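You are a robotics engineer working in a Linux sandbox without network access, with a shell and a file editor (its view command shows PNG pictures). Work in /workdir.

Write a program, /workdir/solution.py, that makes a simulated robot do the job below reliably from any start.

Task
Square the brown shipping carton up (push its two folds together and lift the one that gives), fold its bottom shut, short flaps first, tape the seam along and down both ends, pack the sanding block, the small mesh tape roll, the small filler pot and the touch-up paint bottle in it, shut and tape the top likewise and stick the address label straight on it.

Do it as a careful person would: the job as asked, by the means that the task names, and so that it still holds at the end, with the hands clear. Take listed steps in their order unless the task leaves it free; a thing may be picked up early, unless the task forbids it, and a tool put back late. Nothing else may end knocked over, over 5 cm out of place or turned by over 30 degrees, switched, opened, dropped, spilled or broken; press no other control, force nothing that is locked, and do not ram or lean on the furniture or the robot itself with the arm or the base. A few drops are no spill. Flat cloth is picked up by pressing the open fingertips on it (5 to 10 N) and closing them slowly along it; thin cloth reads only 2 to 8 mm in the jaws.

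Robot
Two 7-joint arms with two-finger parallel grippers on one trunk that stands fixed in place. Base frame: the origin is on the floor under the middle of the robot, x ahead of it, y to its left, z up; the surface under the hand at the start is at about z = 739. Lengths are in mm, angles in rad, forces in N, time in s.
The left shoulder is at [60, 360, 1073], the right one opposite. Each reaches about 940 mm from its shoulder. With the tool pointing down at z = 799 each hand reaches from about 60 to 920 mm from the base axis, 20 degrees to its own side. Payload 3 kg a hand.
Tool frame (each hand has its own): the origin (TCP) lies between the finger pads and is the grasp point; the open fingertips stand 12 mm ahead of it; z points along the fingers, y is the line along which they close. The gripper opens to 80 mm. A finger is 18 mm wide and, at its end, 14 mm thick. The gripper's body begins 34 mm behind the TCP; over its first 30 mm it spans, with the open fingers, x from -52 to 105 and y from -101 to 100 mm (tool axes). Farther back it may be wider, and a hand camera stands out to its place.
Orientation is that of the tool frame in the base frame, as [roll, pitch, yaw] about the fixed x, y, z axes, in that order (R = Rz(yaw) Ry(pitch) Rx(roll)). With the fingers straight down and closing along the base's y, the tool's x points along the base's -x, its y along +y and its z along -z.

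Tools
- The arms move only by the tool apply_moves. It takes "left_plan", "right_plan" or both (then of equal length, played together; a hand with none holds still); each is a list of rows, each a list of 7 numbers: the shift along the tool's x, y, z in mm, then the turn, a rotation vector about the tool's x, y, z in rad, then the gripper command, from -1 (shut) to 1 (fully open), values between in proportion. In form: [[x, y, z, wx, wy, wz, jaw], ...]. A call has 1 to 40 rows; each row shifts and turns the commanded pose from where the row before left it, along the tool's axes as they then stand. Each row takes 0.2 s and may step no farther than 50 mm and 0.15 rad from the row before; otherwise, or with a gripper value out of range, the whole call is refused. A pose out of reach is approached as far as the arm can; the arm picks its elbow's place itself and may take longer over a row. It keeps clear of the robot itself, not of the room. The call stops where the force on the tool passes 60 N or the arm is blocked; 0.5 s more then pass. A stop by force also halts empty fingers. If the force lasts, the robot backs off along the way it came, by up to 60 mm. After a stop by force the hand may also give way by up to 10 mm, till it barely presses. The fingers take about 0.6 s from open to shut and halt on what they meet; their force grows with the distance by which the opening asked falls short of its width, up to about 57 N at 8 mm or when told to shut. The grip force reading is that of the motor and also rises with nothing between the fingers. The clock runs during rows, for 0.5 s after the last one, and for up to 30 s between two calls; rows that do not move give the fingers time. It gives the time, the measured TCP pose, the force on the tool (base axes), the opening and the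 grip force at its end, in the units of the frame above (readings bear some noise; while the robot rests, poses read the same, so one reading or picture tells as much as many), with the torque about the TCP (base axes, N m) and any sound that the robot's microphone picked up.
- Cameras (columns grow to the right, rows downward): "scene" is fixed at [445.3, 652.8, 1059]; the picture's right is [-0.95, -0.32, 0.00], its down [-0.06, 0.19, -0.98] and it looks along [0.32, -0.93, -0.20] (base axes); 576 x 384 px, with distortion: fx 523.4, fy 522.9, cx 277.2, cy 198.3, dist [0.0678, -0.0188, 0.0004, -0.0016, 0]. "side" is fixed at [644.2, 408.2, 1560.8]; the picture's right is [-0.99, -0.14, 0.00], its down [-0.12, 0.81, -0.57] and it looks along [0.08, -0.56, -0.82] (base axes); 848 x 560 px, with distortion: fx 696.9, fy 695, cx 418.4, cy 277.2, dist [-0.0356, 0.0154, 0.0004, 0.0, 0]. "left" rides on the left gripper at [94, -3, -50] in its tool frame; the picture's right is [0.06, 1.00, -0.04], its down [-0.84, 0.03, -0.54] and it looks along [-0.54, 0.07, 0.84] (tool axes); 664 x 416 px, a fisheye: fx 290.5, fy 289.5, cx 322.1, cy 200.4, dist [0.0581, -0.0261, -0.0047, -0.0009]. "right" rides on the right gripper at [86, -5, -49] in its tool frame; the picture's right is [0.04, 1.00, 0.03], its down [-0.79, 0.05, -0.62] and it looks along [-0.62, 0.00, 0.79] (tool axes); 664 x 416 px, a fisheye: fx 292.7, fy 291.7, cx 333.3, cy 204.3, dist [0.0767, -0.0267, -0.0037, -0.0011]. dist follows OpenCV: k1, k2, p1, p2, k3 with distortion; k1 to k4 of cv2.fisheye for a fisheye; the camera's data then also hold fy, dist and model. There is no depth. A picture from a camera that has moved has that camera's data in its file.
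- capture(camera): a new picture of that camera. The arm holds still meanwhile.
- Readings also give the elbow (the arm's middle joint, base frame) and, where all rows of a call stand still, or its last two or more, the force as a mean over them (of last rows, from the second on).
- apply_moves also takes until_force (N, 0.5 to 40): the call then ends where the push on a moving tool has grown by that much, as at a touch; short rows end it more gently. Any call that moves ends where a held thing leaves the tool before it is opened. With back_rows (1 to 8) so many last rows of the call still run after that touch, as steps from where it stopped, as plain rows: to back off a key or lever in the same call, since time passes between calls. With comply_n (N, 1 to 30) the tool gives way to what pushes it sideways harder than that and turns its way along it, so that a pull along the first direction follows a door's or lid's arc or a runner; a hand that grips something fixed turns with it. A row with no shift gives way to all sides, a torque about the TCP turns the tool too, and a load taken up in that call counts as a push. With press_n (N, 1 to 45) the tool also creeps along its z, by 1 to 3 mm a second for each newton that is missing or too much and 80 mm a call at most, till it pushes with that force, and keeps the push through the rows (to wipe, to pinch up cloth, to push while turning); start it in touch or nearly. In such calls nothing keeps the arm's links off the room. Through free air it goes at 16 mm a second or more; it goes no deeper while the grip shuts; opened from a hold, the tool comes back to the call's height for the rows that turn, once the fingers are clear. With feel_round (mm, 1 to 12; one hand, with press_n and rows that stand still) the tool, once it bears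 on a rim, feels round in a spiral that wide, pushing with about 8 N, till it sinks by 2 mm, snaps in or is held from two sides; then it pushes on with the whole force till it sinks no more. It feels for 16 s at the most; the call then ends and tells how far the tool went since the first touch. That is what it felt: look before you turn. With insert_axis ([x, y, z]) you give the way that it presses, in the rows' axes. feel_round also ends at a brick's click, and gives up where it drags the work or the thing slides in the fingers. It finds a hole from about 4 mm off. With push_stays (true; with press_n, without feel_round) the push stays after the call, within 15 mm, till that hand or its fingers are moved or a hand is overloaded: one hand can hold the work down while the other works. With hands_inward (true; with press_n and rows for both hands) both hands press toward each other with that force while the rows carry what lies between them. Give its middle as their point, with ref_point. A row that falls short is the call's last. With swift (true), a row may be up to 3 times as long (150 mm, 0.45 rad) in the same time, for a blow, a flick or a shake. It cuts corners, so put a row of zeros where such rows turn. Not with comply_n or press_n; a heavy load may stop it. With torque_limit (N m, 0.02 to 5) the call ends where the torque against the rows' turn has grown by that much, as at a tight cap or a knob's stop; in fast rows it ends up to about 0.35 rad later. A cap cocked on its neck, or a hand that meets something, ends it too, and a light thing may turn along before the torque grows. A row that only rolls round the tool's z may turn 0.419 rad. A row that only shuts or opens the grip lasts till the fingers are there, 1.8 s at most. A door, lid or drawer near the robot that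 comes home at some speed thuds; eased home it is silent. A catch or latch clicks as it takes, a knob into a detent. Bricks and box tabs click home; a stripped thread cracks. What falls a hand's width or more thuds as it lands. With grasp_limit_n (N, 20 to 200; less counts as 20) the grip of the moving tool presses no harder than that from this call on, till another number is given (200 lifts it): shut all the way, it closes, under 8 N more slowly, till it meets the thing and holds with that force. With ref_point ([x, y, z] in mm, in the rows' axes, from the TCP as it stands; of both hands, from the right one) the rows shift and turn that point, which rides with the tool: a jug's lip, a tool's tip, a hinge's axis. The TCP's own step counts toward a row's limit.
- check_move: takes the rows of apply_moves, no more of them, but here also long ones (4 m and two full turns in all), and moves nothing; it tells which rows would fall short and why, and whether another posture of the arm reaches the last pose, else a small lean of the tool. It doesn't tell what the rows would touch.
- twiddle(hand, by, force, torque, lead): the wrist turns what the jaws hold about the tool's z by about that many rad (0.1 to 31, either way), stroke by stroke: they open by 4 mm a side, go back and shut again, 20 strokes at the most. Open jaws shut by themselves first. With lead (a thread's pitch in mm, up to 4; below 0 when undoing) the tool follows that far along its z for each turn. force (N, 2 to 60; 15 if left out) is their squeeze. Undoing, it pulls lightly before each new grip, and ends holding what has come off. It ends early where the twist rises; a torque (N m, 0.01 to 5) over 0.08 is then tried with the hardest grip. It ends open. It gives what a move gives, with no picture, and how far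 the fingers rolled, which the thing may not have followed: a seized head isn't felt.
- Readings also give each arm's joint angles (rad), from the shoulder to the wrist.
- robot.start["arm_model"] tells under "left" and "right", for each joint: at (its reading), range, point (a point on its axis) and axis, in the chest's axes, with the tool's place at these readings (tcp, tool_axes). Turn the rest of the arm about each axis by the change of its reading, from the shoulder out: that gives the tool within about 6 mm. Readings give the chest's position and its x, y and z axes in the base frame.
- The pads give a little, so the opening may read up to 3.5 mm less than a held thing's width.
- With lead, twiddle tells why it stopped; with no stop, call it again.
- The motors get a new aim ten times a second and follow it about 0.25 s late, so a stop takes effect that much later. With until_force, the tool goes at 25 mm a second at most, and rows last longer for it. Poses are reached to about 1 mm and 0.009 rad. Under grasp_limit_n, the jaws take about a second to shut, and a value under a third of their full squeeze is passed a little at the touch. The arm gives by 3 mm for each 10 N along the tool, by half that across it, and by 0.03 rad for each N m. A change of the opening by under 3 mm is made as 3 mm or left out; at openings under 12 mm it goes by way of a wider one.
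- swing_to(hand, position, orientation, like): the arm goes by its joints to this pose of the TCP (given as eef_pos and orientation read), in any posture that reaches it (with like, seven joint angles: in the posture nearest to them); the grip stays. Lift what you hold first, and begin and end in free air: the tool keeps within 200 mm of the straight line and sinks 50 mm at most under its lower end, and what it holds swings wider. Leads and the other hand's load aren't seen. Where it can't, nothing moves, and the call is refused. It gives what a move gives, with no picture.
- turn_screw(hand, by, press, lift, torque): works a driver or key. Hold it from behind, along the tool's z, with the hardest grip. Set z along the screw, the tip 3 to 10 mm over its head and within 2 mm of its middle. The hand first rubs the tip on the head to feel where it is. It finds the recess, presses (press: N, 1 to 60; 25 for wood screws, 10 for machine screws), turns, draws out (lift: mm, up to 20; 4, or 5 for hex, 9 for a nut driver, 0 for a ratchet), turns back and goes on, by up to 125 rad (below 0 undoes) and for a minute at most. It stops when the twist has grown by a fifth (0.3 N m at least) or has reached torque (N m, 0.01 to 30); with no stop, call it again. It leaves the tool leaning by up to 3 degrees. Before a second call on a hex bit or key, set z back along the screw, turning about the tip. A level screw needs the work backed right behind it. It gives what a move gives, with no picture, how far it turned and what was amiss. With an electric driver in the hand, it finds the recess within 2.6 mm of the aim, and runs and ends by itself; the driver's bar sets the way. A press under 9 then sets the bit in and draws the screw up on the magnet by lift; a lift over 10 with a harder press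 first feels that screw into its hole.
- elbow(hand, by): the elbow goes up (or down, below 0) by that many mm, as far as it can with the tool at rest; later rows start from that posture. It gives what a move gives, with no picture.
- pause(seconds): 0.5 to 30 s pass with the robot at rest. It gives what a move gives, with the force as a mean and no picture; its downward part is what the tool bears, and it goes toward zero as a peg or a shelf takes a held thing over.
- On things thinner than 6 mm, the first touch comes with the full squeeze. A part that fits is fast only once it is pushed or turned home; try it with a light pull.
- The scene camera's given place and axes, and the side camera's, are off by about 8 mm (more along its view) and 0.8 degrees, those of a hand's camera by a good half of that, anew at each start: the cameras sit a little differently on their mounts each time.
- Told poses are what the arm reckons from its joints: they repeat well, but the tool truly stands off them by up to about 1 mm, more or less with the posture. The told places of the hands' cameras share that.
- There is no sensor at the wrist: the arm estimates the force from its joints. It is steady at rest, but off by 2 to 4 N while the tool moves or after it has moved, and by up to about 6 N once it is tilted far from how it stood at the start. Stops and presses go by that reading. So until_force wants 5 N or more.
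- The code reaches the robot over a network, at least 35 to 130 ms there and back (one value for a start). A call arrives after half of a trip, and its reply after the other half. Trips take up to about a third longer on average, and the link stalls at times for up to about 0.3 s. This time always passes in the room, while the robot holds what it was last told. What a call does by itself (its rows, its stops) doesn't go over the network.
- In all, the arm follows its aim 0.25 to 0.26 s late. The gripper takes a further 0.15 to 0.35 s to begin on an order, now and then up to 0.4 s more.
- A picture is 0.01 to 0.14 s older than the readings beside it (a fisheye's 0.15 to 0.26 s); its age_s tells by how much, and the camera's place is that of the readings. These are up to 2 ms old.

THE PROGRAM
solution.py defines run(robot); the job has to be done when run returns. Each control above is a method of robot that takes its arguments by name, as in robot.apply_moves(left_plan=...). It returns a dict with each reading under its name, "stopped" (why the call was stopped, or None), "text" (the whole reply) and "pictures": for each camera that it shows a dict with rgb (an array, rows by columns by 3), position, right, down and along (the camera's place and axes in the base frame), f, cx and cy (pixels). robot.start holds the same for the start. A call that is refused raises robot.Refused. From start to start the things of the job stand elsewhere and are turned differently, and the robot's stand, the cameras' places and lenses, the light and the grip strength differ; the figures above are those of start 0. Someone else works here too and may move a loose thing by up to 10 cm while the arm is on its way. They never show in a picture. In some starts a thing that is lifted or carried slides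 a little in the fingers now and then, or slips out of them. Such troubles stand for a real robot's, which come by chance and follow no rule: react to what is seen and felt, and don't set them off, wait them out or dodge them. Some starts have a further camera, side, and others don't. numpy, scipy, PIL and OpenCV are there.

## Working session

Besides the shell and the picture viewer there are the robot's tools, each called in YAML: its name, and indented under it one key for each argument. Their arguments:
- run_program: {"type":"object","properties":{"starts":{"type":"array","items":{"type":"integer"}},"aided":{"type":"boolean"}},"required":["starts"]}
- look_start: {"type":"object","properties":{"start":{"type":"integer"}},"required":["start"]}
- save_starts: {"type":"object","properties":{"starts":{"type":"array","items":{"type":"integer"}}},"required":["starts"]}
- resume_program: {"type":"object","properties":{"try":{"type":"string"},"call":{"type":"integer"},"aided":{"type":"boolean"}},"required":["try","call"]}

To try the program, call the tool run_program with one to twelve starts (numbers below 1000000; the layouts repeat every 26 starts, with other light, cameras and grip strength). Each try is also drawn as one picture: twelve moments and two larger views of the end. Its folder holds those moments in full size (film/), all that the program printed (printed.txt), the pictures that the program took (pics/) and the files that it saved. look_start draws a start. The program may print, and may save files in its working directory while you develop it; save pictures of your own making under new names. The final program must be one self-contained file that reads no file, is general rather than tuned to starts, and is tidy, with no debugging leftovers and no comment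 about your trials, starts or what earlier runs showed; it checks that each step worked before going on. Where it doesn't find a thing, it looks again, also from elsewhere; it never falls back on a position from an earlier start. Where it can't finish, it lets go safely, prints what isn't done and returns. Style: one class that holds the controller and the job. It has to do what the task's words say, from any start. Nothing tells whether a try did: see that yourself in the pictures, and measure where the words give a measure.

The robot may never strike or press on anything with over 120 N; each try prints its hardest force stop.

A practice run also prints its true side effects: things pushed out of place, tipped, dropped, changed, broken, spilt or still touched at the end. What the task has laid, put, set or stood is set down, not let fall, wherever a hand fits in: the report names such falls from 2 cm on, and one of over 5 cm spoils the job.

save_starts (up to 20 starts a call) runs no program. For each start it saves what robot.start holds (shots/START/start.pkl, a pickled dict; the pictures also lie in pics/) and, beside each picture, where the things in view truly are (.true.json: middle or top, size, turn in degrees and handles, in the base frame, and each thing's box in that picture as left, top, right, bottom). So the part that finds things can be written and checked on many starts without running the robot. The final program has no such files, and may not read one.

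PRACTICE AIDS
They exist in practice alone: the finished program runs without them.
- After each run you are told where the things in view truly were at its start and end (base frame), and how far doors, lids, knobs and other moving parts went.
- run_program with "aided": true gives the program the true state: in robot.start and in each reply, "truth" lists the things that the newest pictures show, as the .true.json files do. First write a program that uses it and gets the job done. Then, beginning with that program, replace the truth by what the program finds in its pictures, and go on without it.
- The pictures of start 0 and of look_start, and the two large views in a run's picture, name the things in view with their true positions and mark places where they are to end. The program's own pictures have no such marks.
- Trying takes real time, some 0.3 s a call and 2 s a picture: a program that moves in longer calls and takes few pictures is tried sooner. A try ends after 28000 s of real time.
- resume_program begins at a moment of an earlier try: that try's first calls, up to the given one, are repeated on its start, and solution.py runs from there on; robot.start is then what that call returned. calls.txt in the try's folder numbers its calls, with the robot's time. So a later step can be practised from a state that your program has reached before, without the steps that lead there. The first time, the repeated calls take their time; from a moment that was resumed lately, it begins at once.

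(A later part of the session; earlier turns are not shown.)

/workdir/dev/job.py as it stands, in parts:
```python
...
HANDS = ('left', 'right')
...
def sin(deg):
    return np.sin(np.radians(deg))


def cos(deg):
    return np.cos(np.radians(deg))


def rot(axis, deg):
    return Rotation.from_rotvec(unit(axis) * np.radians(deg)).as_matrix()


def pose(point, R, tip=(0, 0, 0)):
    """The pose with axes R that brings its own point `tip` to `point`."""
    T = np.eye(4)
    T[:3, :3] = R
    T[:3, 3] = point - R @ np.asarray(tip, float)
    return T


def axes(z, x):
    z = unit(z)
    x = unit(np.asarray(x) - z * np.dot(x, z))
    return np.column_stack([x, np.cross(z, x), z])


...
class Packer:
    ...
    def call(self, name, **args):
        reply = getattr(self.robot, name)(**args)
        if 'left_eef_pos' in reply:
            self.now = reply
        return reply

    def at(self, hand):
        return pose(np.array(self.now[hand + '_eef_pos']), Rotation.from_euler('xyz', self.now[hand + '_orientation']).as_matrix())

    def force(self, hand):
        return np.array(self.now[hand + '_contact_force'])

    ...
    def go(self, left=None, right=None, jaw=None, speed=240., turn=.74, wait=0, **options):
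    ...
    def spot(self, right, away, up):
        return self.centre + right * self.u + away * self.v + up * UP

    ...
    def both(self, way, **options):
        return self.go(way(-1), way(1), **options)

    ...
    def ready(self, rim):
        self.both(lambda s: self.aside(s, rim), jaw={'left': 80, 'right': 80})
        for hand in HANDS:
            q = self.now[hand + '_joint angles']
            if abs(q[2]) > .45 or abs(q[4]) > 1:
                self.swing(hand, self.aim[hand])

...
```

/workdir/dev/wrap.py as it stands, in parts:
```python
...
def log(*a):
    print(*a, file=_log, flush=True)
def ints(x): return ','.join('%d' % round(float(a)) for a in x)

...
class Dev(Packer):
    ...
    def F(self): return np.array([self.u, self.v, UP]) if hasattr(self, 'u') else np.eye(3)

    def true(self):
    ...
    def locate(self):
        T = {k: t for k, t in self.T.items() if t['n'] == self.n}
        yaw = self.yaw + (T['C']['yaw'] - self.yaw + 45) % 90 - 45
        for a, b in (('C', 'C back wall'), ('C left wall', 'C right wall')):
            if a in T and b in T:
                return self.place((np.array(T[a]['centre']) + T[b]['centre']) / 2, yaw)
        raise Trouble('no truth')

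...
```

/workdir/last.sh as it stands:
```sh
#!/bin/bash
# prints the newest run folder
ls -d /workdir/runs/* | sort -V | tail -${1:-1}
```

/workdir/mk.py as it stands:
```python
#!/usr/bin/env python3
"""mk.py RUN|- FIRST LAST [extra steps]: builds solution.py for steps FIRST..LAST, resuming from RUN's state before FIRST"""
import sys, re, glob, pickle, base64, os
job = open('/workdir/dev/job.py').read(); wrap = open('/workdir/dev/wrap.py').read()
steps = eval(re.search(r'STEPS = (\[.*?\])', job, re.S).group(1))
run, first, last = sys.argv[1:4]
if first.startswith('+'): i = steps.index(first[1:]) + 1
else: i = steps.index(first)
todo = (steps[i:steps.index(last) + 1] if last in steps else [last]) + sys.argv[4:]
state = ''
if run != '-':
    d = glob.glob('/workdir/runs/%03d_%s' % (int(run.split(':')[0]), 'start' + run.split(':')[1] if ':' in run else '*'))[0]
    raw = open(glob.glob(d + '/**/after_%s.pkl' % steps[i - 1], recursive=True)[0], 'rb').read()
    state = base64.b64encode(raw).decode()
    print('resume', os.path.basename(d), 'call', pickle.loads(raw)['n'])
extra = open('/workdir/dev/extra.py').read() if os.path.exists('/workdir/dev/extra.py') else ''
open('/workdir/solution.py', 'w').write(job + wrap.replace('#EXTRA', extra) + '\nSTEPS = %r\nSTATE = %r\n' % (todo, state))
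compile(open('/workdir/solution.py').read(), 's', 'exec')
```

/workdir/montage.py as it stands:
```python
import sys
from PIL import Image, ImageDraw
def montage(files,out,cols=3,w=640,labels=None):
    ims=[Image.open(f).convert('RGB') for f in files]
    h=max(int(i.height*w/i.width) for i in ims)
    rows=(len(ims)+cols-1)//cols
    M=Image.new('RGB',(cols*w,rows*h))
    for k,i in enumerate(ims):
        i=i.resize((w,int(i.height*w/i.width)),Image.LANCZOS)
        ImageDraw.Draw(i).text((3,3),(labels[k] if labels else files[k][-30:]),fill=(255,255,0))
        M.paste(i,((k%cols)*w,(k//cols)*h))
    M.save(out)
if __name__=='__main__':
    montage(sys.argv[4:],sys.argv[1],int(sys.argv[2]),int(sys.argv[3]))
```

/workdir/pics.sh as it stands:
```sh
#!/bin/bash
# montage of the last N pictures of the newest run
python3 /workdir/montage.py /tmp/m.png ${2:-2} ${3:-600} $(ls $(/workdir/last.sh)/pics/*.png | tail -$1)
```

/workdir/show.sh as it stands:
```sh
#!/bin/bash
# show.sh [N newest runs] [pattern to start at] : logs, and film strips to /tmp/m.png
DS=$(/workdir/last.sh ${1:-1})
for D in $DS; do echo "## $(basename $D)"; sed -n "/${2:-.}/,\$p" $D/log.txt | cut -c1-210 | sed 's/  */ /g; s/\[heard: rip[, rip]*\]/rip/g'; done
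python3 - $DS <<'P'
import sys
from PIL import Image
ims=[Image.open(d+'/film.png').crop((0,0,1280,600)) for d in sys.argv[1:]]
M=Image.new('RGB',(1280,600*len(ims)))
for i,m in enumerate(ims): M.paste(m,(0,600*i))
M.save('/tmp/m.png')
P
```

View /workdir/runs/033_start11/film.png

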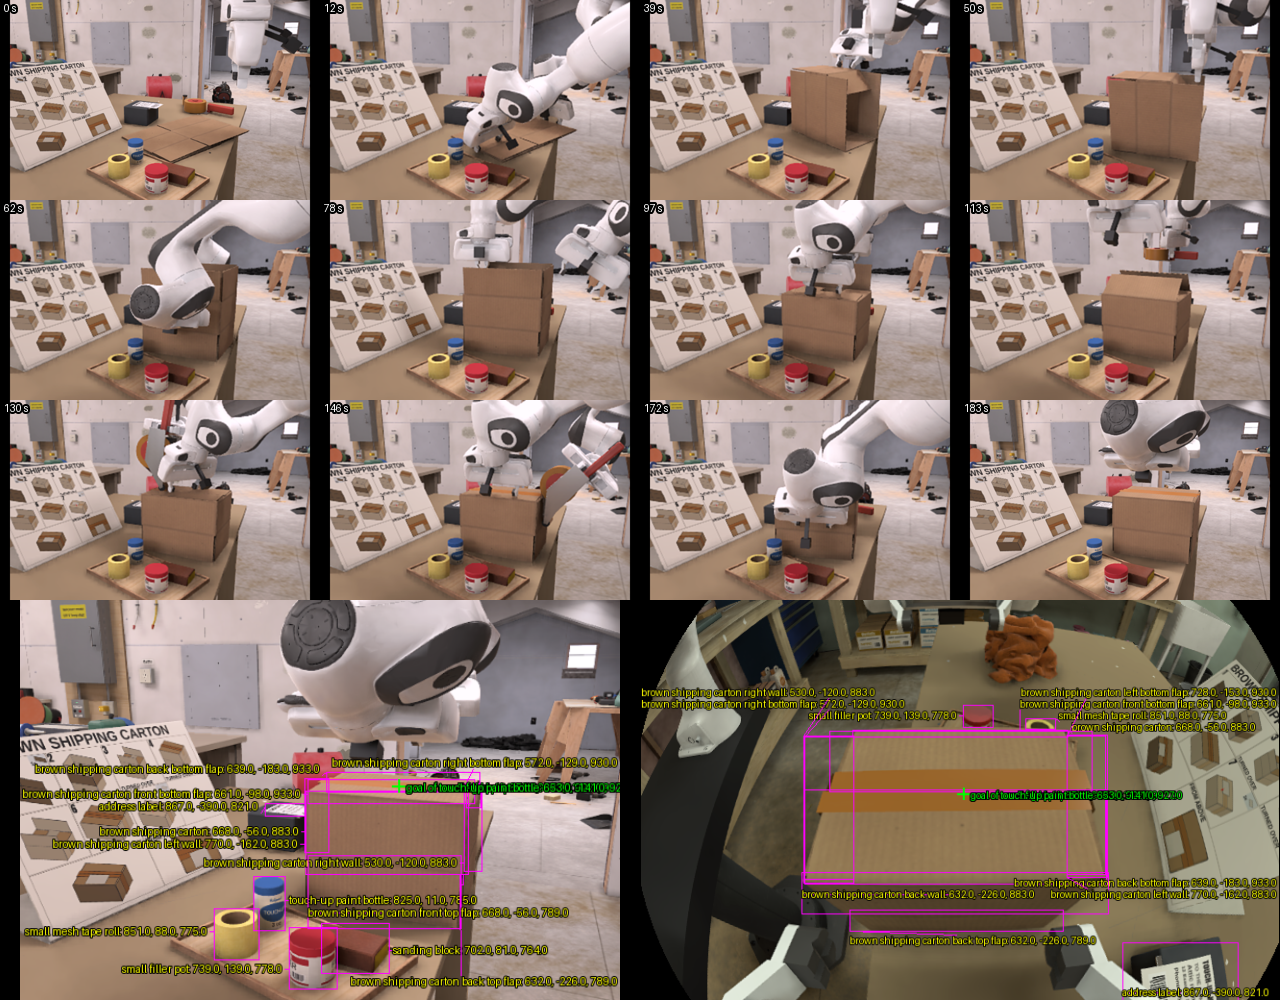

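```bash
cd /workdir && cat runs/033_start11/printed.txt | cut -c1-600 | head -20; sed -n '/== stand/,/== long_bottom/p' runs/033_start11/log.txt | cut -c1-200 | sed 's/  */ /g'
cat > dev/extra.py <<'E'

    def x2(self):
        global STRICT
        STRICT = False
        def clamp(side, out, up, turned):
            slant = np.interp(turned, [0, 70, 110, 180], [-45, -10, 10, 24])
            R = rot(self.u, 90 - turned) @ axes(self.v * sin(slant) - side * self.u * cos(slant), -self.v)
            return pose(self.spot(side * (89 + out + 9 * abs(sin(slant))), 0, up), R, (0, 0, 12))
        self.ready(186)
        self.locate()
        self.both(lambda s: [clamp(s, 60, 300, 0), clamp(s, 20, 108, 0)])
        for out in (-5, -5, -9):
            self.both(lambda s: clamp(s, out, 108, 0), speed=60)
            self.both(lambda s: clamp(s, out, 125, 0))
            self.call('capture', camera='side'); self.call('capture', camera='left')
            self.both(lambda s: clamp(s, out, 108, 0), speed=60)
            self.both(lambda s: clamp(s, 20, 108, 0), speed=60)
E
./mk.py 33:11 turn_over x2
```

```text
== stand t=51
23 stand:242 L 1,-1,2 R 2,0,1 | c=-1,5,122 y2 tilt83 th83 b:46//-4/0 t:0//0/0 
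24 stand:243 L -7,0,5 R 8,2,2 | c=-1,7,124 y1 th90 b:46/1/-1/0 t:0//0/0 
25 stand:244 L -5,0,0 R 6,0,0 | c=-1,32,136 y0 th80 b:46/1/-8/1 t:0//0/0 
26 stand:245 L -4,0,1 R 6,-1,0 | c=-1,32,136 y0 th80 b:46//-8/1 t:0//0/0 
27 stand:246 L 1,0,1 R -2,1,1 | c=-1,32,136 y0 th80 b:46//-7/1 t:0//0/0 
28 stand:247 L 1,1,2 R 0,-1,1 | c=-1,32,136 y0 th80 b:46/1/-7/1 t://0/0 
== short_bottom t=66
29 ready:253 L 0,1,0 R -1,-3,-1 | c=-1,32,136 y0 th80 b:46/1/-7/1 t://0/0 
30 swing L 1,0,0 R -1,1,-1 | c=19,40,136 y4 th81 b:46/1/-7/0 t://0/0 
31 fold_short:275 L 0,0,1 R 1,0,0 | c=0,0,136 y0 th81 b:46/1/-7/0 t:0//0/0 
32 fold_short:276 L 0,1,0 R -1,0,8 | c=-14,2,136 y-7 th88 b:92/1/-2/0 t:0//0/1 
33 fold_short:278 L -4,-5,8 R 1,4,7 | c=-1,3,136 y-2 th88 b:93/89/-2/-1 t:0//0/2 
34 fold_short:279 L -2,0,5 R -1,0,-1 | c=-1,4,136 y-2 th88 b:52/90/-2/-1 t:0//0/2 
35 fold_short:280 L 0,0,5 R 1,0,-1 | c=-1,4,136 y-2 th88 b:52/92/-2/-1 t:0//0/2 
36 fold_short:285 L -1,1,4 R 2,-3,3 | c=0,4,136 y-3 th88 b:92/92/-2/-1 t:0//0/1 
37 fold_short:286 L 0,0,-1 R 2,-3,4 | c=-1,4,136 y-3 th88 b:92/92/-2/-1 t:0//0/1 
== long_bottom t=90
resume 033_start11 call 71
```

resume_program:
  try: "033_start11"
  call: 71
  aided: true

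```text
start 11: the program ran to its end; ended at 184 s after 20 calls; force stops 0; side effects: none; picture: runs/034_start11/film.png
truly, at the start (base frame, mm): brown shipping carton middle [745.0, -183.0, 748.0], turned -131.0 degrees; sanding block middle [701.0, 80.0, 764.0], turned 71.0 degrees; brown shipping carton inside top [711.0, -154.0, 835.0], turned -131.0 degrees; small mesh tape roll middle [849.0, 84.0, 775.0], turned 29.0 degrees; small filler pot middle [739.0, 137.0, 778.0], turned -75.0 degrees; touch-up paint bottle middle [822.0, 8.0, 785.0], turned 43.0 degrees; address label middle [867.0, -390.0, 821.0], turned -104.0 degrees; brown shipping carton back bottom flap middle [563.0, -250.0, 758.0], turned to 0.0 degrees (shut 90.0, open 0.0); brown shipping carton right bottom flap middle [542.0, -279.0, 751.0], turned to -0.0 degrees (shut 90.0, open 0.0); brown shipping carton back wall middle [633.0, -311.0, 758.0], turned to 178.0 degrees (shut 90.0, open 0.0); touch-up goods board middle [777.0, 78.0, 752.0], turned -122.0 degrees; brown shipping carton front bottom flap middle [674.0, -121.0, 748.0], turned to 0.0 degrees (shut 90.0, open 0.0); brown shipping carton back top flap middle [704.0, -373.0, 758.0], turned to 0.0 degrees (shut 90.0, open 0.0); brown shipping carton left bottom flap middle [700.0, -97.0, 755.0], turned to 0.0 degrees (shut 90.0, open 0.0); brown shipping carton left wall middle [768.0, -157.0, 755.0], turned to 2.0 degrees (shut 90.0, open 0.0)
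truly, at the end (base frame, mm): brown shipping carton middle [719.0, -54.0, 883.0], turned 177.0 degrees; sanding block middle [702.0, 81.0, 764.0], turned 72.0 degrees; brown shipping carton inside top [715.0, -141.0, 927.0], turned 177.0 degrees; small mesh tape roll middle [851.0, 88.0, 775.0], turned 30.0 degrees; small filler pot middle [739.0, 139.0, 778.0], turned -74.0 degrees; touch-up paint bottle middle [825.0, 11.0, 785.0], turned 44.0 degrees; address label middle [867.0, -390.0, 821.0], turned -104.0 degrees; brown shipping carton back wall middle [704.0, -227.0, 883.0], turned to 92.3 degrees (shut 90.0, open 0.0); brown shipping carton back top flap middle [704.0, -227.0, 789.0], turned to 0.8 degrees (shut 90.0, open 0.0); brown shipping carton front top flap middle [719.0, -55.0, 789.0], turned to 0.7 degrees (shut 90.0, open 0.0); brown shipping carton front bottom flap middle [717.0, -97.0, 933.0], turned to 90.0 degrees (shut 90.0, open 0.0); brown shipping carton back bottom flap middle [706.0, -184.0, 933.0], turned to 90.0 degrees (shut 90.0, open 0.0); brown shipping carton left bottom flap middle [790.0, -143.0, 930.0], turned to 89.8 degrees (shut 90.0, open 0.0); brown shipping carton right bottom flap middle [633.0, -138.0, 930.0], turned to 89.8 degrees (shut 90.0, open 0.0); touch-up goods board middle [778.0, 80.0, 752.0], turned -121.0 degrees; brown shipping carton left wall middle [833.0, -147.0, 883.0], turned to 87.7 degrees (shut 90.0, open 0.0)
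truly, parts that move: brown shipping carton back bottom flap turns from 90 (shut) to 0 (open) degrees: 0 at the start, -1.4 to 90.1 on the way, 90 at the end; brown shipping carton right bottom flap turns from 90 (shut) to 0 (open) degrees: -0 at the start, -0 to 92.2 on the way, 89.8 at the end; brown shipping carton back wall turns from 90 (shut) to 0 (open) degrees: 178 at the start, 90.1 to 178 on the way, 92.3 at the end; brown shipping carton front bottom flap turns from 90 (shut) to 0 (open) degrees: 0 at the start, -8.1 to 90.1 on the way, 90 at the end; brown shipping carton back top flap turns from 90 (shut) to 0 (open) degrees: 0 at the start, 0 to 2.3 on the way, 0.8 at the end; brown shipping carton left bottom flap turns from 90 (shut) to 0 (open) degrees: 0 at the start, 0 to 94.4 on the way, 89.8 at the end; brown shipping carton left wall turns from 90 (shut) to 0 (open) degrees: 2 at the start, 2 to 89.9 on the way, 87.7 at the end; brown shipping carton front top flap turns from 90 (shut) to 0 (open) degrees: 0 at the start, -1.2 to 2.1 on the way, 0.7 at the end
```

```bash
cd /workdir && ./show.sh 1; ./pics.sh 6 2 600
```

```text
## 034_start11
== x2 t=163
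72 ready:253 L 0,1,0 R 0,-1,-1 | c=-14,22,136 y13 th88 b:90/90/90/90 t://1/1 
73 x2:517 L 1,0,1 R 0,-1,1 | c=0,0,136 y0 th88 b:90/90/90/90 t://1/1 
74 x2:519 L -7,1,1 R 7,-1,2 | c=-1,1,136 y0 th88 b:90/90/90/90 t:0//1/1 
75 x2:520 L -7,0,1 R 8,-1,0 | c=-1,1,136 y0 th88 b:90/90/90/90 t:0//1/1 
78 x2:522 L -7,0,2 R 8,0,-1 | c=-1,1,136 y0 th88 b:90/90/90/90 t://1/1 
79 x2:523 L 1,1,1 R 1,-1,-1 | c=-1,1,136 y0 th88 b:90/90/90/90 t://1/1 
80 x2:519 L -8,0,2 R 8,1,-1 | c=-1,1,136 y0 th88 b:90/90/90/90 t://1/1 
81 x2:520 L -6,1,1 R 8,1,-2 | c=-1,1,136 y0 th88 b:90/90/90/90 t://1/1 
84 x2:522 L -7,1,1 R 7,0,0 | c=-1,1,136 y0 th88 b:90/90/90/90 t://1/1 
85 x2:523 L 1,1,0 R 0,0,0 | c=-1,1,136 y0 th88 b:90/90/90/90 t://1/1 
86 x2:519 L -12,0,0 R 15,0,0 | c=-1,1,136 y0 th88 b:90/90/90/90 t://1/1 
87 x2:520 L -11,0,1 R 13,-1,-2 | c=-1,1,136 y0 th88 b:90/90/90/90 t://1/1 
90 x2:522 L -11,1,2 R 14,0,0 | c=-1,1,136 y0 th88 b:90/90/90/90 t://1/1 
91 x2:523 L 1,0,0 R -1,0,0 | c=-1,1,136 y0 th88 b:90/90/90/90 t://1/1 
```

View /tmp/m.png

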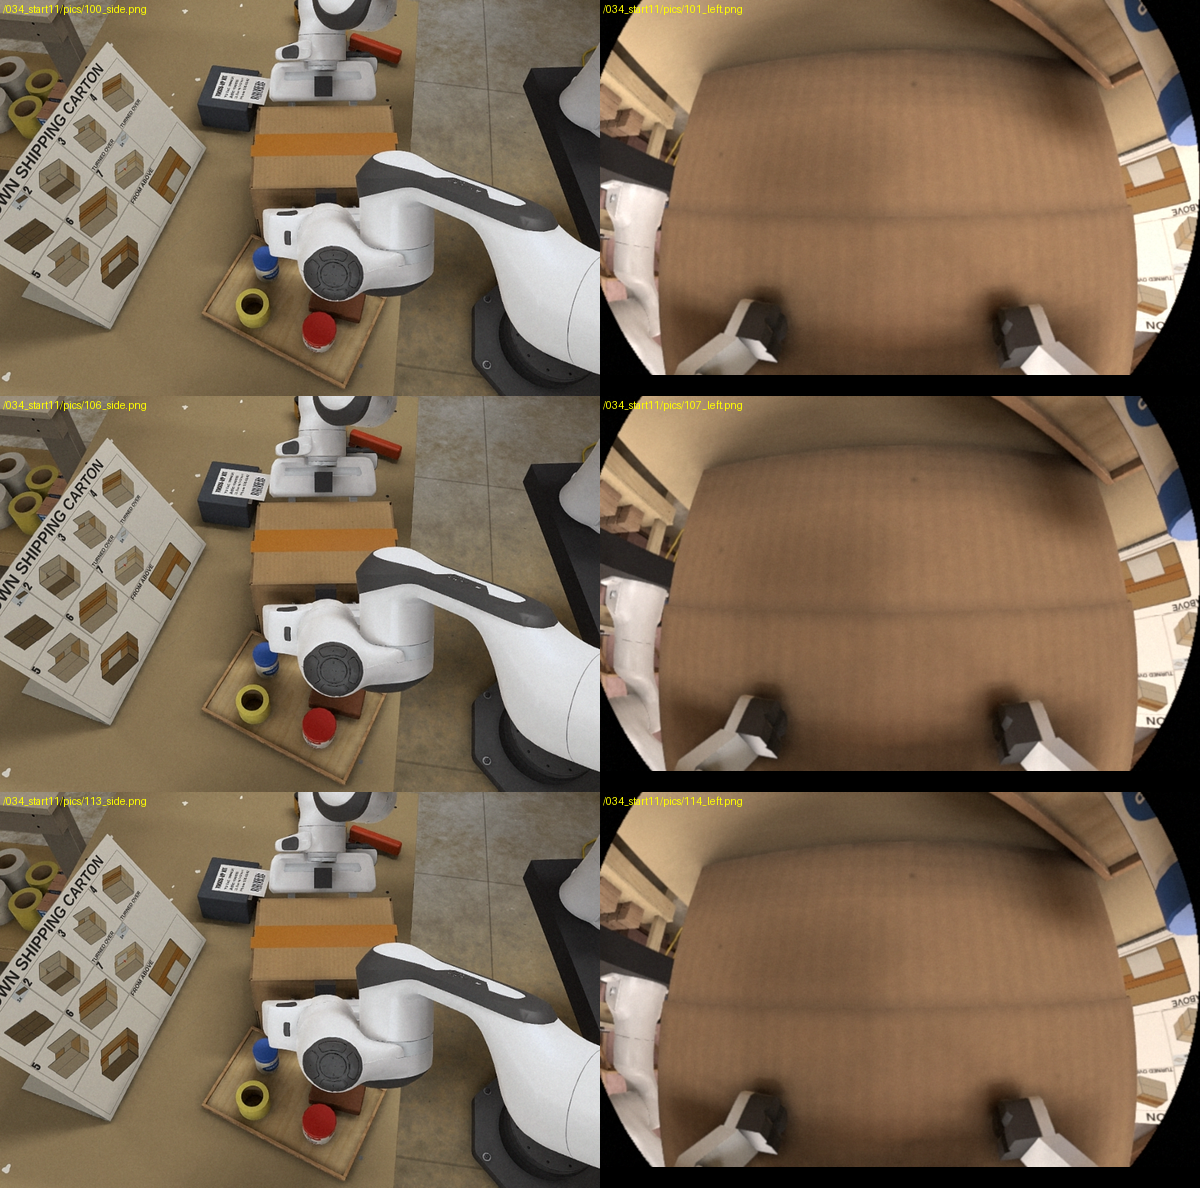

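```bash
cd /workdir && grep -h -A6 '== stand' runs/01[5-9]*/log.txt runs/02[0-2]*/log.txt | cut -c1-130 | sed 's/  */ /g' | head -30
cat > dev/extra.py <<'E'

    def x2(self):
        global STRICT
        STRICT = False
        def clamp(side, out, up, turned, slant):
            R = rot(self.u, 90 - turned) @ axes(self.v * sin(slant) - side * self.u * cos(slant), -self.v)
            return pose(self.spot(side * (89 + out + 9 * abs(sin(slant))), 0, up), R, (0, 0, 12))
        self.ready(186)
        self.locate()
        self.both(lambda s: [clamp(s, 60, 300, 0, -45), clamp(s, 20, 150, 0, -45)])
        for jaw, turned, slant in ((80, 0, -45), (60, 0, -45), (0, 0, -45), (60, 0, -22), (60, 60, -22), (60, 90, 0), (60, 90, 22)):
            log('--', jaw, turned, slant)
            self.both(lambda s: clamp(s, 20, 160, turned, slant), jaw={'left': jaw, 'right': jaw}, wait=3)
            self.both(lambda s: clamp(s, -7, 160, turned, slant), speed=60)
            self.both(lambda s: clamp(s, -7, 175, turned, slant))
            self.both(lambda s: [clamp(s, -7, 160, turned, slant), clamp(s, 20, 160, turned, slant)], speed=60)
E
./mk.py 33:11 turn_over x2
```

```text
== stand t=31
14 stand:182 L 0,-2,-1 R -1,0,-6 | c=-12,1,123 yaw-1 tilt84 th84 b:48//-4/0 t:0//0/0 
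15 stand:183 L -10,-3,4 R 10,1,-4 | c=-1,2,124 yaw-2 tilt90 th90 b:48//-1/0 t:0//0/0 
16 stand:184 L -7,-3,0 R 6,2,-2 | c=-1,-19,136 yaw0 tilt90 th79 b:48//-9/0 t:0//0/0 
17 stand:185 L -7,-2,-1 R 5,1,-3 | c=-1,-19,136 yaw0 tilt90 th79 b:48//-9/0 t:0//0/0 
18 stand:186 L 0,-2,-1 R -3,0,-3 | c=0,-19,136 yaw0 tilt90 th81 b:47//-7/0 t:0//0/0 
19 stand:187 L 0,-3,-1 R -2,1,-4 | c=0,-19,136 yaw0 tilt90 th81 b:47//-7/0 t:0//0/0 
resume 033_start11 call 71
```

resume_program:
  try: "033_start11"
  call: 71
  aided: true

```text
start 11: the program ran to its end; ended at 210 s after 30 calls; force stops 0; side effects: none; picture: runs/035_start11/film.png
truly, at the start (base frame, mm): brown shipping carton middle [745.0, -183.0, 748.0], turned -131.0 degrees; sanding block middle [701.0, 80.0, 764.0], turned 71.0 degrees; brown shipping carton inside top [711.0, -154.0, 835.0], turned -131.0 degrees; small mesh tape roll middle [849.0, 84.0, 775.0], turned 29.0 degrees; small filler pot middle [739.0, 137.0, 778.0], turned -75.0 degrees; touch-up paint bottle middle [822.0, 8.0, 785.0], turned 43.0 degrees; address label middle [867.0, -390.0, 821.0], turned -104.0 degrees; brown shipping carton back bottom flap middle [563.0, -250.0, 758.0], turned to 0.0 degrees (shut 90.0, open 0.0); brown shipping carton right bottom flap middle [542.0, -279.0, 751.0], turned to -0.0 degrees (shut 90.0, open 0.0); brown shipping carton back wall middle [633.0, -311.0, 758.0], turned to 178.0 degrees (shut 90.0, open 0.0); touch-up goods board middle [777.0, 78.0, 752.0], turned -122.0 degrees; brown shipping carton front bottom flap middle [674.0, -121.0, 748.0], turned to 0.0 degrees (shut 90.0, open 0.0); brown shipping carton back top flap middle [704.0, -373.0, 758.0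], turned to 0.0 degrees (shut 90.0, open 0.0); brown shipping carton left bottom flap middle [700.0, -97.0, 755.0], turned to 0.0 degrees (shut 90.0, open 0.0); brown shipping carton left wall middle [768.0, -157.0, 755.0], turned to 2.0 degrees (shut 90.0, open 0.0)
truly, at the end (base frame, mm): brown shipping carton middle [719.0, -54.0, 883.0], turned 177.0 degrees; sanding block middle [702.0, 81.0, 764.0], turned 72.0 degrees; brown shipping carton inside top [715.0, -141.0, 927.0], turned 177.0 degrees; small mesh tape roll middle [851.0, 88.0, 775.0], turned 30.0 degrees; small filler pot middle [739.0, 139.0, 778.0], turned -74.0 degrees; touch-up paint bottle middle [825.0, 11.0, 785.0], turned 44.0 degrees; address label middle [867.0, -390.0, 821.0], turned -104.0 degrees; brown shipping carton back wall middle [704.0, -227.0, 883.0], turned to 92.3 degrees (shut 90.0, open 0.0); brown shipping carton back bottom flap middle [706.0, -184.0, 933.0], turned to 90.0 degrees (shut 90.0, open 0.0); brown shipping carton front bottom flap middle [717.0, -98.0, 933.0], turned to 90.0 degrees (shut 90.0, open 0.0); brown shipping carton back top flap middle [704.0, -227.0, 789.0], turned to 0.7 degrees (shut 90.0, open 0.0); brown shipping carton front top flap middle [719.0, -55.0, 789.0], turned to 1.2 degrees (shut 90.0, open 0.0); brown shipping carton left bottom flap middle [790.0, -144.0, 930.0], turned to 89.7 degrees (shut 90.0, open 0.0); brown shipping carton right wall middle [590.0, -134.0, 883.0], turned to 87.7 degrees (shut 90.0, open 0.0); brown shipping carton left wall middle [833.0, -148.0, 883.0], turned to 87.7 degrees (shut 90.0, open 0.0); touch-up goods board middle [778.0, 80.0, 752.0], turned -121.0 degrees
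truly, parts that move: brown shipping carton back bottom flap turns from 90 (shut) to 0 (open) degrees: 0 at the start, 0 to 90.1 on the way, 90 at the end; brown shipping carton right bottom flap turns from 90 (shut) to 0 (open) degrees: -0 at the start, -0 to 89.8 on the way, 89.7 at the end; brown shipping carton back wall turns from 90 (shut) to 0 (open) degrees: 178 at the start, 92.2 to 178 on the way, 92.3 at the end; brown shipping carton front bottom flap turns from 90 (shut) to 0 (open) degrees: 0 at the start, 0 to 90.1 on the way, 90 at the end; brown shipping carton back top flap turns from 90 (shut) to 0 (open) degrees: 0 at the start, 0 to 1 on the way, 0.7 at the end; brown shipping carton left bottom flap turns from 90 (shut) to 0 (open) degrees: 0 at the start, 0 to 89.8 on the way, 89.7 at the end; brown shipping carton left wall turns from 90 (shut) to 0 (open) degrees: 2 at the start, 2 to 87.8 on the way, 87.7 at the end; brown shipping carton front top flap turns from 90 (shut) to 0 (open) degrees: 0.9 at the start, 0.8 to 1.2 on the way, 1.2 at the end
```

```bash
cd /workdir && ./show.sh 1 | cut -c1-70
```

```text
## 035_start11
== x2 t=163
72 ready:253 L 0,1,0 R 0,-1,-1 | c=-14,22,136 y13 th88 b:90/90/90/90 t
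73 x2:516 L 1,0,2 R 1,0,1 | c=0,0,136 y0 th88 b:90/90/90/90 t://1/1 
-- 80 0 -45
74 x2:519 L 1,0,1 R 1,0,0 | c=0,0,136 y0 th88 b:90/90/90/90 t://1/1 
75 x2:520 L -11,-1,1 R 13,-1,0 | c=-1,1,136 y0 th88 b:90/90/90/90 t://
76 x2:521 L -11,0,1 R 12,0,-2 | c=-1,1,136 y0 th88 b:90/90/90/90 t://1
77 x2:522 L 0,2,0 R 0,0,-1 | c=-1,1,136 y0 th88 b:90/90/90/90 t://1/1 
-- 60 0 -45
78 x2:519 L 0,2,0 R 0,0,0 | c=-1,1,136 y0 th88 b:90/90/90/90 t://1/1 
79 x2:520 L -12,0,1 R 13,-1,0 | c=0,1,136 y0 th88 b:90/90/90/90 t://1/
80 x2:521 L -12,1,0 R 14,0,0 | c=0,1,136 y0 th88 b:90/90/90/90 t://1/1
81 x2:522 L 2,0,1 R 0,-1,-2 | c=-1,1,136 y0 th88 b:90/90/90/90 t://1/1
-- 0 0 -45
82 x2:519 L 2,0,1 R 0,-1,-2 | c=-1,1,136 y0 th88 b:90/90/90/90 t://1/1
83 x2:520 L -10,0,1 R 12,0,0 | c=0,1,136 y0 th88 b:90/90/90/90 t://1/1
84 x2:521 L -11,1,0 R 12,0,-2 | c=0,1,136 y0 th88 b:90/90/90/90 t://1/
85 x2:522 L 1,0,1 R 0,0,0 | c=0,1,136 y0 th88 b:90/90/90/90 t://1/1 
-- 60 0 -22
86 x2:519 L -1,1,1 R 0,0,1 | c=0,1,136 y0 th88 b:90/90/90/90 t://1/1 
87 x2:520 L -12,0,2 R 10,0,0 | c=0,2,136 y0 th88 b:90/90/90/90 t://1/1
88 x2:521 L -8,1,1 R 10,0,0 | c=0,2,136 y0 th88 b:90/90/90/90 t://1/1 
89 x2:522 L 1,1,1 R -2,2,0 | c=0,2,136 y0 th88 b:90/90/90/90 t://1/1 
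-- 60 60 -22
90 x2:519 L 1,-1,1 R 1,4,0 | c=0,2,136 y0 th88 b:90/90/90/90 t://1/1 
91 x2:520 L -9,1,3 R 11,2,3 | c=0,3,136 y0 th88 b:90/90/90/90 t://1/1 
92 x2:521 L -9,2,0 R 9,2,-2 | c=0,4,149 y0 th88 b:90/90/90/90 t://1/1 
93 x2:522 L 2,1,1 R -2,2,1 | c=-1,2,136 y0 th88 b:90/90/90/90 t://1/1 
-- 60 90 0
94 x2:519 L 2,-2,1 R 0,1,0 | c=-1,2,136 y0 th88 b:90/90/90/90 t://1/1 
95 x2:520 L -9,-1,3 R 11,0,1 | c=-1,3,136 y0 th88 b:90/90/90/90 t://1/
96 x2:521 L -9,-1,1 R 10,2,-2 | c=-1,3,150 y0 th88 b:90/90/90/90 t://1
97 x2:522 L 2,1,2 R 0,-1,0 | c=-1,1,136 y0 th88 b:90/90/90/90 t://1/1 
-- 60 90 22
98 x2:519 L 0,0,1 R 0,0,1 | c=-1,1,136 y0 th88 b:90/90/90/90 t://1/1 
99 x2:520 L -12,1,4 R 11,0,2 | c=0,2,136 y0 th88 b:90/90/90/90 t://1/1
100 x2:521 L -10,0,0 R 8,0,1 | c=0,2,150 y0 th88 b:90/90/90/90 t://1/1
101 x2:522 L 1,0,1 R 1,2,0 | c=-1,1,136 y0 th88 b:90/90/90/90 t://1/1 
```

```bash
cd /workdir && cat > dev/extra.py <<'E'

    def x2(self):
        global STRICT
        STRICT = False
        def clamp(side, out, up, turned, slant, away=0):
            R = rot(self.u, 90 - turned) @ axes(self.v * sin(slant) - side * self.u * cos(slant), -self.v)
            return pose(self.spot(side * (89 + out + 9 * abs(sin(slant))), away, up), R, (0, 0, 12))
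        self.ready(186)
        self.locate()
        self.both(lambda s: [clamp(s, 60, 300, 0, -45), clamp(s, 20, 150, 0, -45)], jaw={'left': 60, 'right': 60})
        for turned, slant, up in ((90, 0, 160), (90, 0, 135), (0, -22, 135), (0, -22, 160), (90, 0, 135)):
            log('--', turned, slant, up)
            self.both(lambda s: clamp(s, 20, up, turned, slant))
            self.both(lambda s: [clamp(s, -7, up, turned, slant)] * 3 + [clamp(s, -7, up + 15, turned, slant)], speed=60)
            self.both(lambda s: [clamp(s, -7, up, turned, slant), clamp(s, -7, up, turned, slant, -15)], speed=60)
            self.both(lambda s: [clamp(s, -7, up, turned, slant), clamp(s, 20, up, turned, slant)], speed=60)
E
./mk.py 33:11 turn_over x2
```

```text
resume 033_start11 call 71
```

resume_program:
  try: "033_start11"
  call: 71
  aided: true

```text
start 11: the program ran to its end; ended at 207 s after 22 calls; force stops 0; side effects: the hand isn't clear of owner filler; picture: runs/036_start11/film.png
truly, at the start (base frame, mm): brown shipping carton middle [745.0, -183.0, 748.0], turned -131.0 degrees; sanding block middle [701.0, 80.0, 764.0], turned 71.0 degrees; brown shipping carton inside top [711.0, -154.0, 835.0], turned -131.0 degrees; small mesh tape roll middle [849.0, 84.0, 775.0], turned 29.0 degrees; small filler pot middle [739.0, 137.0, 778.0], turned -75.0 degrees; touch-up paint bottle middle [822.0, 8.0, 785.0], turned 43.0 degrees; address label middle [867.0, -390.0, 821.0], turned -104.0 degrees; brown shipping carton back bottom flap middle [563.0, -250.0, 758.0], turned to 0.0 degrees (shut 90.0, open 0.0); brown shipping carton right bottom flap middle [542.0, -279.0, 751.0], turned to -0.0 degrees (shut 90.0, open 0.0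); brown shipping carton back wall middle [633.0, -311.0, 758.0], turned to 178.0 degrees (shut 90.0, open 0.0); touch-up goods board middle [777.0, 78.0, 752.0], turned -122.0 degrees; brown shipping carton front bottom flap middle [674.0, -121.0, 748.0], turned to 0.0 degrees (shut 90.0, open 0.0); brown shipping carton back top flap middle [704.0, -373.0, 758.0], turned to 0.0 degrees (shut 90.0, open 0.0); brown shipping carton left bottom flap middle [700.0, -97.0, 755.0], turned to 0.0 degrees (shut 90.0, open 0.0); brown shipping carton left wall middle [768.0, -157.0, 755.0], turned to 2.0 degrees (shut 90.0, open 0.0)
truly, at the end (base frame, mm): brown shipping carton middle [718.0, -54.0, 883.0], turned 177.0 degrees; sanding block middle [702.0, 81.0, 764.0], turned 72.0 degrees; brown shipping carton inside top [714.0, -141.0, 927.0], turned 177.0 degrees; small mesh tape roll middle [851.0, 88.0, 775.0], turned 30.0 degrees; small filler pot middle [740.0, 143.0, 778.0], turned -74.0 degrees; touch-up paint bottle middle [825.0, 11.0, 785.0], turned 44.0 degrees; address label middle [867.0, -390.0, 821.0], turned -104.0 degrees; brown shipping carton back wall middle [703.0, -227.0, 883.0], turned to 92.3 degrees (shut 90.0, open 0.0); brown shipping carton back bottom flap middle [705.0, -184.0, 933.0], turned to 90.0 degrees (shut 90.0, open 0.0); brown shipping carton front bottom flap middle [716.0, -97.0, 933.0], turned to 90.0 degrees (shut 90.0, open 0.0); brown shipping carton front top flap middle [718.0, -55.0, 789.0], turned to 0.7 degrees (shut 90.0, open 0.0); brown shipping carton back top flap middle [703.0, -227.0, 789.0], turned to 0.6 degrees (shut 90.0, open 0.0); brown shipping carton left bottom flap middle [789.0, -143.0, 930.0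], turned to 89.7 degrees (shut 90.0, open 0.0); brown shipping carton right bottom flap middle [632.0, -138.0, 930.0], turned to 89.7 degrees (shut 90.0, open 0.0); brown shipping carton left wall middle [832.0, -147.0, 883.0], turned to 87.7 degrees (shut 90.0, open 0.0); brown shipping carton right wall middle [589.0, -134.0, 883.0], turned to 87.7 degrees (shut 90.0, open 0.0)
truly, parts that move: brown shipping carton back bottom flap turns from 90 (shut) to 0 (open) degrees: 0 at the start, 0 to 90.1 on the way, 90 at the end; brown shipping carton right bottom flap turns from 90 (shut) to 0 (open) degrees: -0 at the start, -0 to 89.8 on the way, 89.7 at the end; brown shipping carton back wall turns from 90 (shut) to 0 (open) degrees: 178 at the start, 92.2 to 178 on the way, 92.3 at the end; brown shipping carton front bottom flap turns from 90 (shut) to 0 (open) degrees: 0 at the start, 0 to 90.1 on the way, 90 at the end; brown shipping carton back top flap turns from 90 (shut) to 0 (open) degrees: 0 at the start, 0 to 1 on the way, 0.6 at the end; brown shipping carton left bottom flap turns from 90 (shut) to 0 (open) degrees: 0 at the start, 0 to 89.8 on the way, 89.7 at the end; brown shipping carton left wall turns from 90 (shut) to 0 (open) degrees: 2 at the start, 2 to 87.8 on the way, 87.7 at the end; brown shipping carton front top flap turns from 90 (shut) to 0 (open) degrees: 0.9 at the start, 0.7 to 0.9 on the way, 0.7 at the end
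```

```bash
cd /workdir && ./show.sh 1 | cut -c1-56
```

```text
## 036_start11
== x2 t=163
72 ready:253 L 0,1,0 R 0,-1,-1 | c=-14,22,136 y13 th88 b
73 x2:516 L 1,0,2 R 1,0,-1 | c=0,0,136 y0 th88 b:90/90/9
-- 90 0 160
74 x2:519 L 2,-1,2 R 0,1,1 | c=0,0,136 y0 th88 b:90/90/9
75 x2:520 L -9,1,-1 R 10,1,0 | c=0,1,150 y-1 th88 b:90/9
76 x2:521 L -10,1,5 R 10,3,2 | c=0,-14,136 y0 th88 b:90/
77 x2:522 L 1,0,2 R -1,2,1 | c=0,0,136 y0 th88 b:90/90/9
-- 90 0 135
78 x2:519 L -1,0,2 R 1,1,1 | c=0,0,136 y0 th88 b:90/90/9
79 x2:520 L -9,0,1 R 11,2,-1 | c=0,2,150 y-1 th88 b:90/9
80 x2:521 L -12,2,2 R 11,2,4 | c=0,-13,136 y0 th88 b:90/
81 x2:522 L 0,1,2 R -1,3,2 | c=0,0,136 y0 th88 b:90/90/9
-- 0 -22 135
82 x2:519 L 0,1,1 R -1,0,0 | c=0,0,136 y0 th88 b:90/90/9
83 x2:520 L -10,1,1 R 10,1,-1 | c=-1,0,136 y0 th88 b:90/
84 x2:521 L -10,1,1 R 10,1,-1 | c=0,0,136 y0 th88 b:90/9
85 x2:522 L 2,1,1 R -1,2,0 | c=-1,0,136 y0 th88 b:90/90/
-- 0 -22 160
86 x2:519 L 0,0,2 R -1,2,0 | c=-1,0,136 y0 th88 b:90/90/
87 x2:520 L -10,0,0 R 12,1,-2 | c=0,0,136 y0 th88 b:90/9
88 x2:521 L -11,2,1 R 11,1,0 | c=0,0,136 y0 th88 b:90/90
89 x2:522 L 2,1,1 R -1,0,1 | c=-1,0,136 y0 th88 b:90/90/
-- 90 0 135
90 x2:519 L 1,0,2 R 0,2,-1 | c=-1,0,136 y0 th88 b:90/90/
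91 x2:520 L -10,0,0 R 10,2,0 | c=0,2,150 y-1 th88 b:90/9
92 x2:521 L -10,1,2 R 11,2,2 | c=0,-13,136 y0 th88 b:90/
93 x2:522 L 2,1,2 R 0,1,0 | c=-1,0,136 y0 th88 b:90/90/9
```

```bash
cd /workdir && cat > dev/extra.py <<'E'

    def x2(self):
        global STRICT
        STRICT = False
        def clamp(side, out, up, turned, slant, cock=0):
            R = rot(self.u, 90 - turned) @ axes(self.v * sin(slant) - side * self.u * cos(slant), -self.v) @ rot([1, 0, 0], side * cock)
            return pose(self.spot(side * (89 + out + 9 * abs(sin(slant)) + 40 * abs(sin(cock))), 0, up), R, (0, 0, 12))
        self.ready(186)
        self.locate()
        self.both(lambda s: [clamp(s, 60, 300, 0, -45), clamp(s, 20, 150, 0, -45)], jaw={'left': 40, 'right': 40})
        up = 150
        for k in ((0, -22, 0), (0, -22, 6), (0, -10, 0), (30, -22, 0), (60, -22, 0), (90, -22, 0), (90, -40, 0), (90, 0, 0), (90, 0, 1), (90, 0, -1), (135, 0, 0), (180, 0, 0), (180, 10, 0), (180, 22, 0)):
            Packer.go(self, *[[clamp(s, 20, up, *k)] for s in (-1, 1)])
            Packer.go(self, *[[clamp(s, -7, up, *k)] * 3 + [clamp(s, -7, up + 15, *k)] for s in (-1, 1)], speed=60)
            log(k, self.true()[:18], *[(ints(self.F() @ self.force(h)), ints(100 * self.at(h)[:3, :3].T @ self.now[h + '_torque'])) for h in HANDS])
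            Packer.go(self, *[[clamp(s, -7, up, *k), clamp(s, 20, up, *k)] for s in (-1, 1)], speed=60)
E
./mk.py 33:11 turn_over x2
```

```text
resume 033_start11 call 71
```

resume_program:
  try: "033_start11"
  call: 71
  aided: true

```text
start 11: the program ran to its end; ended at 237 s after 44 calls; force stops 0; side effects: owner carton back is still touched; picture: runs/037_start11/film.png
truly, at the start (base frame, mm): brown shipping carton middle [745.0, -183.0, 748.0], turned -131.0 degrees; sanding block middle [701.0, 80.0, 764.0], turned 71.0 degrees; brown shipping carton inside top [711.0, -154.0, 835.0], turned -131.0 degrees; small mesh tape roll middle [849.0, 84.0, 775.0], turned 29.0 degrees; small filler pot middle [739.0, 137.0, 778.0], turned -75.0 degrees; touch-up paint bottle middle [822.0, 8.0, 785.0], turned 43.0 degrees; address label middle [867.0, -390.0, 821.0], turned -104.0 degrees; brown shipping carton back bottom flap middle [563.0, -250.0, 758.0], turned to 0.0 degrees (shut 90.0, open 0.0); brown shipping carton right bottom flap middle [542.0, -279.0, 751.0], turned to -0.0 degrees (shut 90.0, open 0.0); brown shipping carton back wall middle [633.0, -311.0, 758.0], turned to 178.0 degrees (shut 90.0, open 0.0); touch-up goods board middle [777.0, 78.0, 752.0], turned -122.0 degrees; brown shipping carton front bottom flap middle [674.0, -121.0, 748.0], turned to 0.0 degrees (shut 90.0, open 0.0); brown shipping carton back top flap middle [704.0, -373.0, 758.0], turned to 0.0 degrees (shut 90.0, open 0.0); brown shipping carton left bottom flap middle [700.0, -97.0, 755.0], turned to 0.0 degrees (shut 90.0, open 0.0); brown shipping carton left wall middle [768.0, -157.0, 755.0], turned to 2.0 degrees (shut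 90.0, open 0.0)
truly, at the end (base frame, mm): brown shipping carton middle [741.0, -57.0, 894.0], turned 176.0 degrees; sanding block middle [704.0, 82.0, 764.0], turned 73.0 degrees; brown shipping carton inside top [735.0, -146.0, 933.0], turned 176.0 degrees; small mesh tape roll middle [852.0, 91.0, 775.0], turned 31.0 degrees; small filler pot middle [740.0, 141.0, 778.0], turned -73.0 degrees; touch-up paint bottle middle [828.0, 14.0, 785.0], turned 45.0 degrees; address label middle [867.0, -390.0, 821.0], turned -104.0 degrees; brown shipping carton back wall middle [723.0, -229.0, 883.0], turned to 92.3 degrees (shut 90.0, open 0.0); brown shipping carton back bottom flap middle [725.0, -190.0, 936.0], turned to 90.0 degrees (shut 90.0, open 0.0); brown shipping carton front bottom flap middle [738.0, -103.0, 942.0], turned to 90.0 degrees (shut 90.0, open 0.0); brown shipping carton front top flap middle [742.0, -51.0, 800.0], turned to 0.4 degrees (shut 90.0, open 0.0); brown shipping carton back top flap middle [723.0, -223.0, 789.0], turned to 0.2 degrees (shut 90.0, open 0.0); brown shipping carton right wall middle [610.0, -135.0, 888.0], turned to 87.7 degrees (shut 90.0, open 0.0); brown shipping carton left bottom flap middle [810.0, -150.0, 935.0], turned to 89.7 degrees (shut 90.0, open 0.0); brown shipping carton left wall middle [853.0, -152.0, 888.0], turned to 87.7 degrees (shut 90.0, open 0.0); brown shipping carton right top flap middle [612.0, -129.0, 798.0], turned to 1.1 degrees (shut 90.0, open 0.0)
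truly, parts that move: brown shipping carton back bottom flap turns from 90 (shut) to 0 (open) degrees: 0 at the start, 0 to 90.1 on the way, 90 at the end; brown shipping carton right bottom flap turns from 90 (shut) to 0 (open) degrees: -0 at the start, -0 to 89.8 on the way, 89.7 at the end; brown shipping carton back wall turns from 90 (shut) to 0 (open) degrees: 178 at the start, 92.2 to 178 on the way, 92.3 at the end; brown shipping carton front bottom flap turns from 90 (shut) to 0 (open) degrees: 0 at the start, 0 to 90.1 on the way, 90 at the end; brown shipping carton back top flap turns from 90 (shut) to 0 (open) degrees: 0 at the start, 0 to 1 on the way, 0.2 at the end; brown shipping carton left bottom flap turns from 90 (shut) to 0 (open) degrees: 0 at the start, 0 to 89.8 on the way, 89.7 at the end; brown shipping carton left wall turns from 90 (shut) to 0 (open) degrees: 2 at the start, 2 to 87.8 on the way, 87.7 at the end; brown shipping carton front top flap turns from 90 (shut) to 0 (open) degrees: 0.9 at the start, 0.2 to 1.3 on the way, 0.4 at the end
```

```bash
cd /workdir && ./show.sh 1 | cut -c1-120
```

```text
## 037_start11
== x2 t=163
72 ready:253 L 0,1,0 R 0,-1,-1 | c=-14,22,136 y13 th88 b:90/90/90/90 t:/1/1/1 
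73 x2:516 L 1,0,2 R 1,1,-1 | c=0,0,136 y0 th88 b:90/90/90/90 t://1/1 
(0, -22, 0) c=0,2,136 y0 th88 ('-9,0,0', '-11,2,31') ('10,0,1', '-21,-19,-3')
(0, -22, 6) c=0,2,136 y0 th88 ('-8,0,1', '-4,-18,32') ('8,-1,0', '-36,-36,8')
(0, -10, 0) c=0,3,150 y0 th88 ('-10,0,0', '27,-12,38') ('11,3,0', '-51,-34,10')
(30, -22, 0) c=0,1,136 y0 th88 ('-10,2,1', '-18,5,9') ('10,1,1', '-52,-5,-13')
(60, -22, 0) c=-1,3,150 y-1 th8 ('-11,1,1', '-9,4,49') ('10,3,-1', '-62,27,-6')
(90, -22, 0) c=-1,3,150 y-1 th8 ('-11,1,0', '-12,-2,40') ('10,1,0', '-37,40,5')
(90, -40, 0) c=-1,1,136 y0 th88 ('1,-1,2', '-41,-38,30') ('0,2,-2', '-27,44,-12')
(90, 0, 0) c=-9,8,150 y-1 th8 ('-23,1,-1', '23,17,10') ('23,1,0', '-52,59,13')
(90, 0, 1) c=-9,10,156 y-1 th ('-21,1,0', '56,5,44') ('25,1,0', '-79,56,26')
(90, 0, -1) c=-9,11,154 y-2 th ('-22,1,0', '-15,17,48') ('21,3,0', '-15,80,13')
(135, 0, 0) c=-8,18,154 y-2 ti ('-23,0,-2', '-45,-15,32') ('24,2,2', '57,62,14')
(180, 0, 0) c=-9,21,155 y-2 ti ('-22,0,-2', '-48,-13,29') ('22,2,2', '108,63,18')
(180, 10, 0) c=-10,21,155 y-2 t ('-24,1,-1', '-62,40,34') ('25,1,0', '96,36,12')
(180, 22, 0) c=-9,14,142 y-1 th ('-22,1,0', '-40,18,45') ('24,1,-2', '88,51,-14')
```

```bash
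cd /workdir && sed -i 's/for k in ((0, -22, 0), .*/for k in ((0, -14, 0), (0, -17, 0), (0, -20, 0), (90, -26, 0), (90, 26, 0), (90, 32, 0), (90, 42, 0), (180, 14, 0), (180, 17, 0), (180, 20, 0), (180, 26, 0)):/' dev/extra.py && ./mk.py 33:11 turn_over x2
```

```text
resume 033_start11 call 71
```

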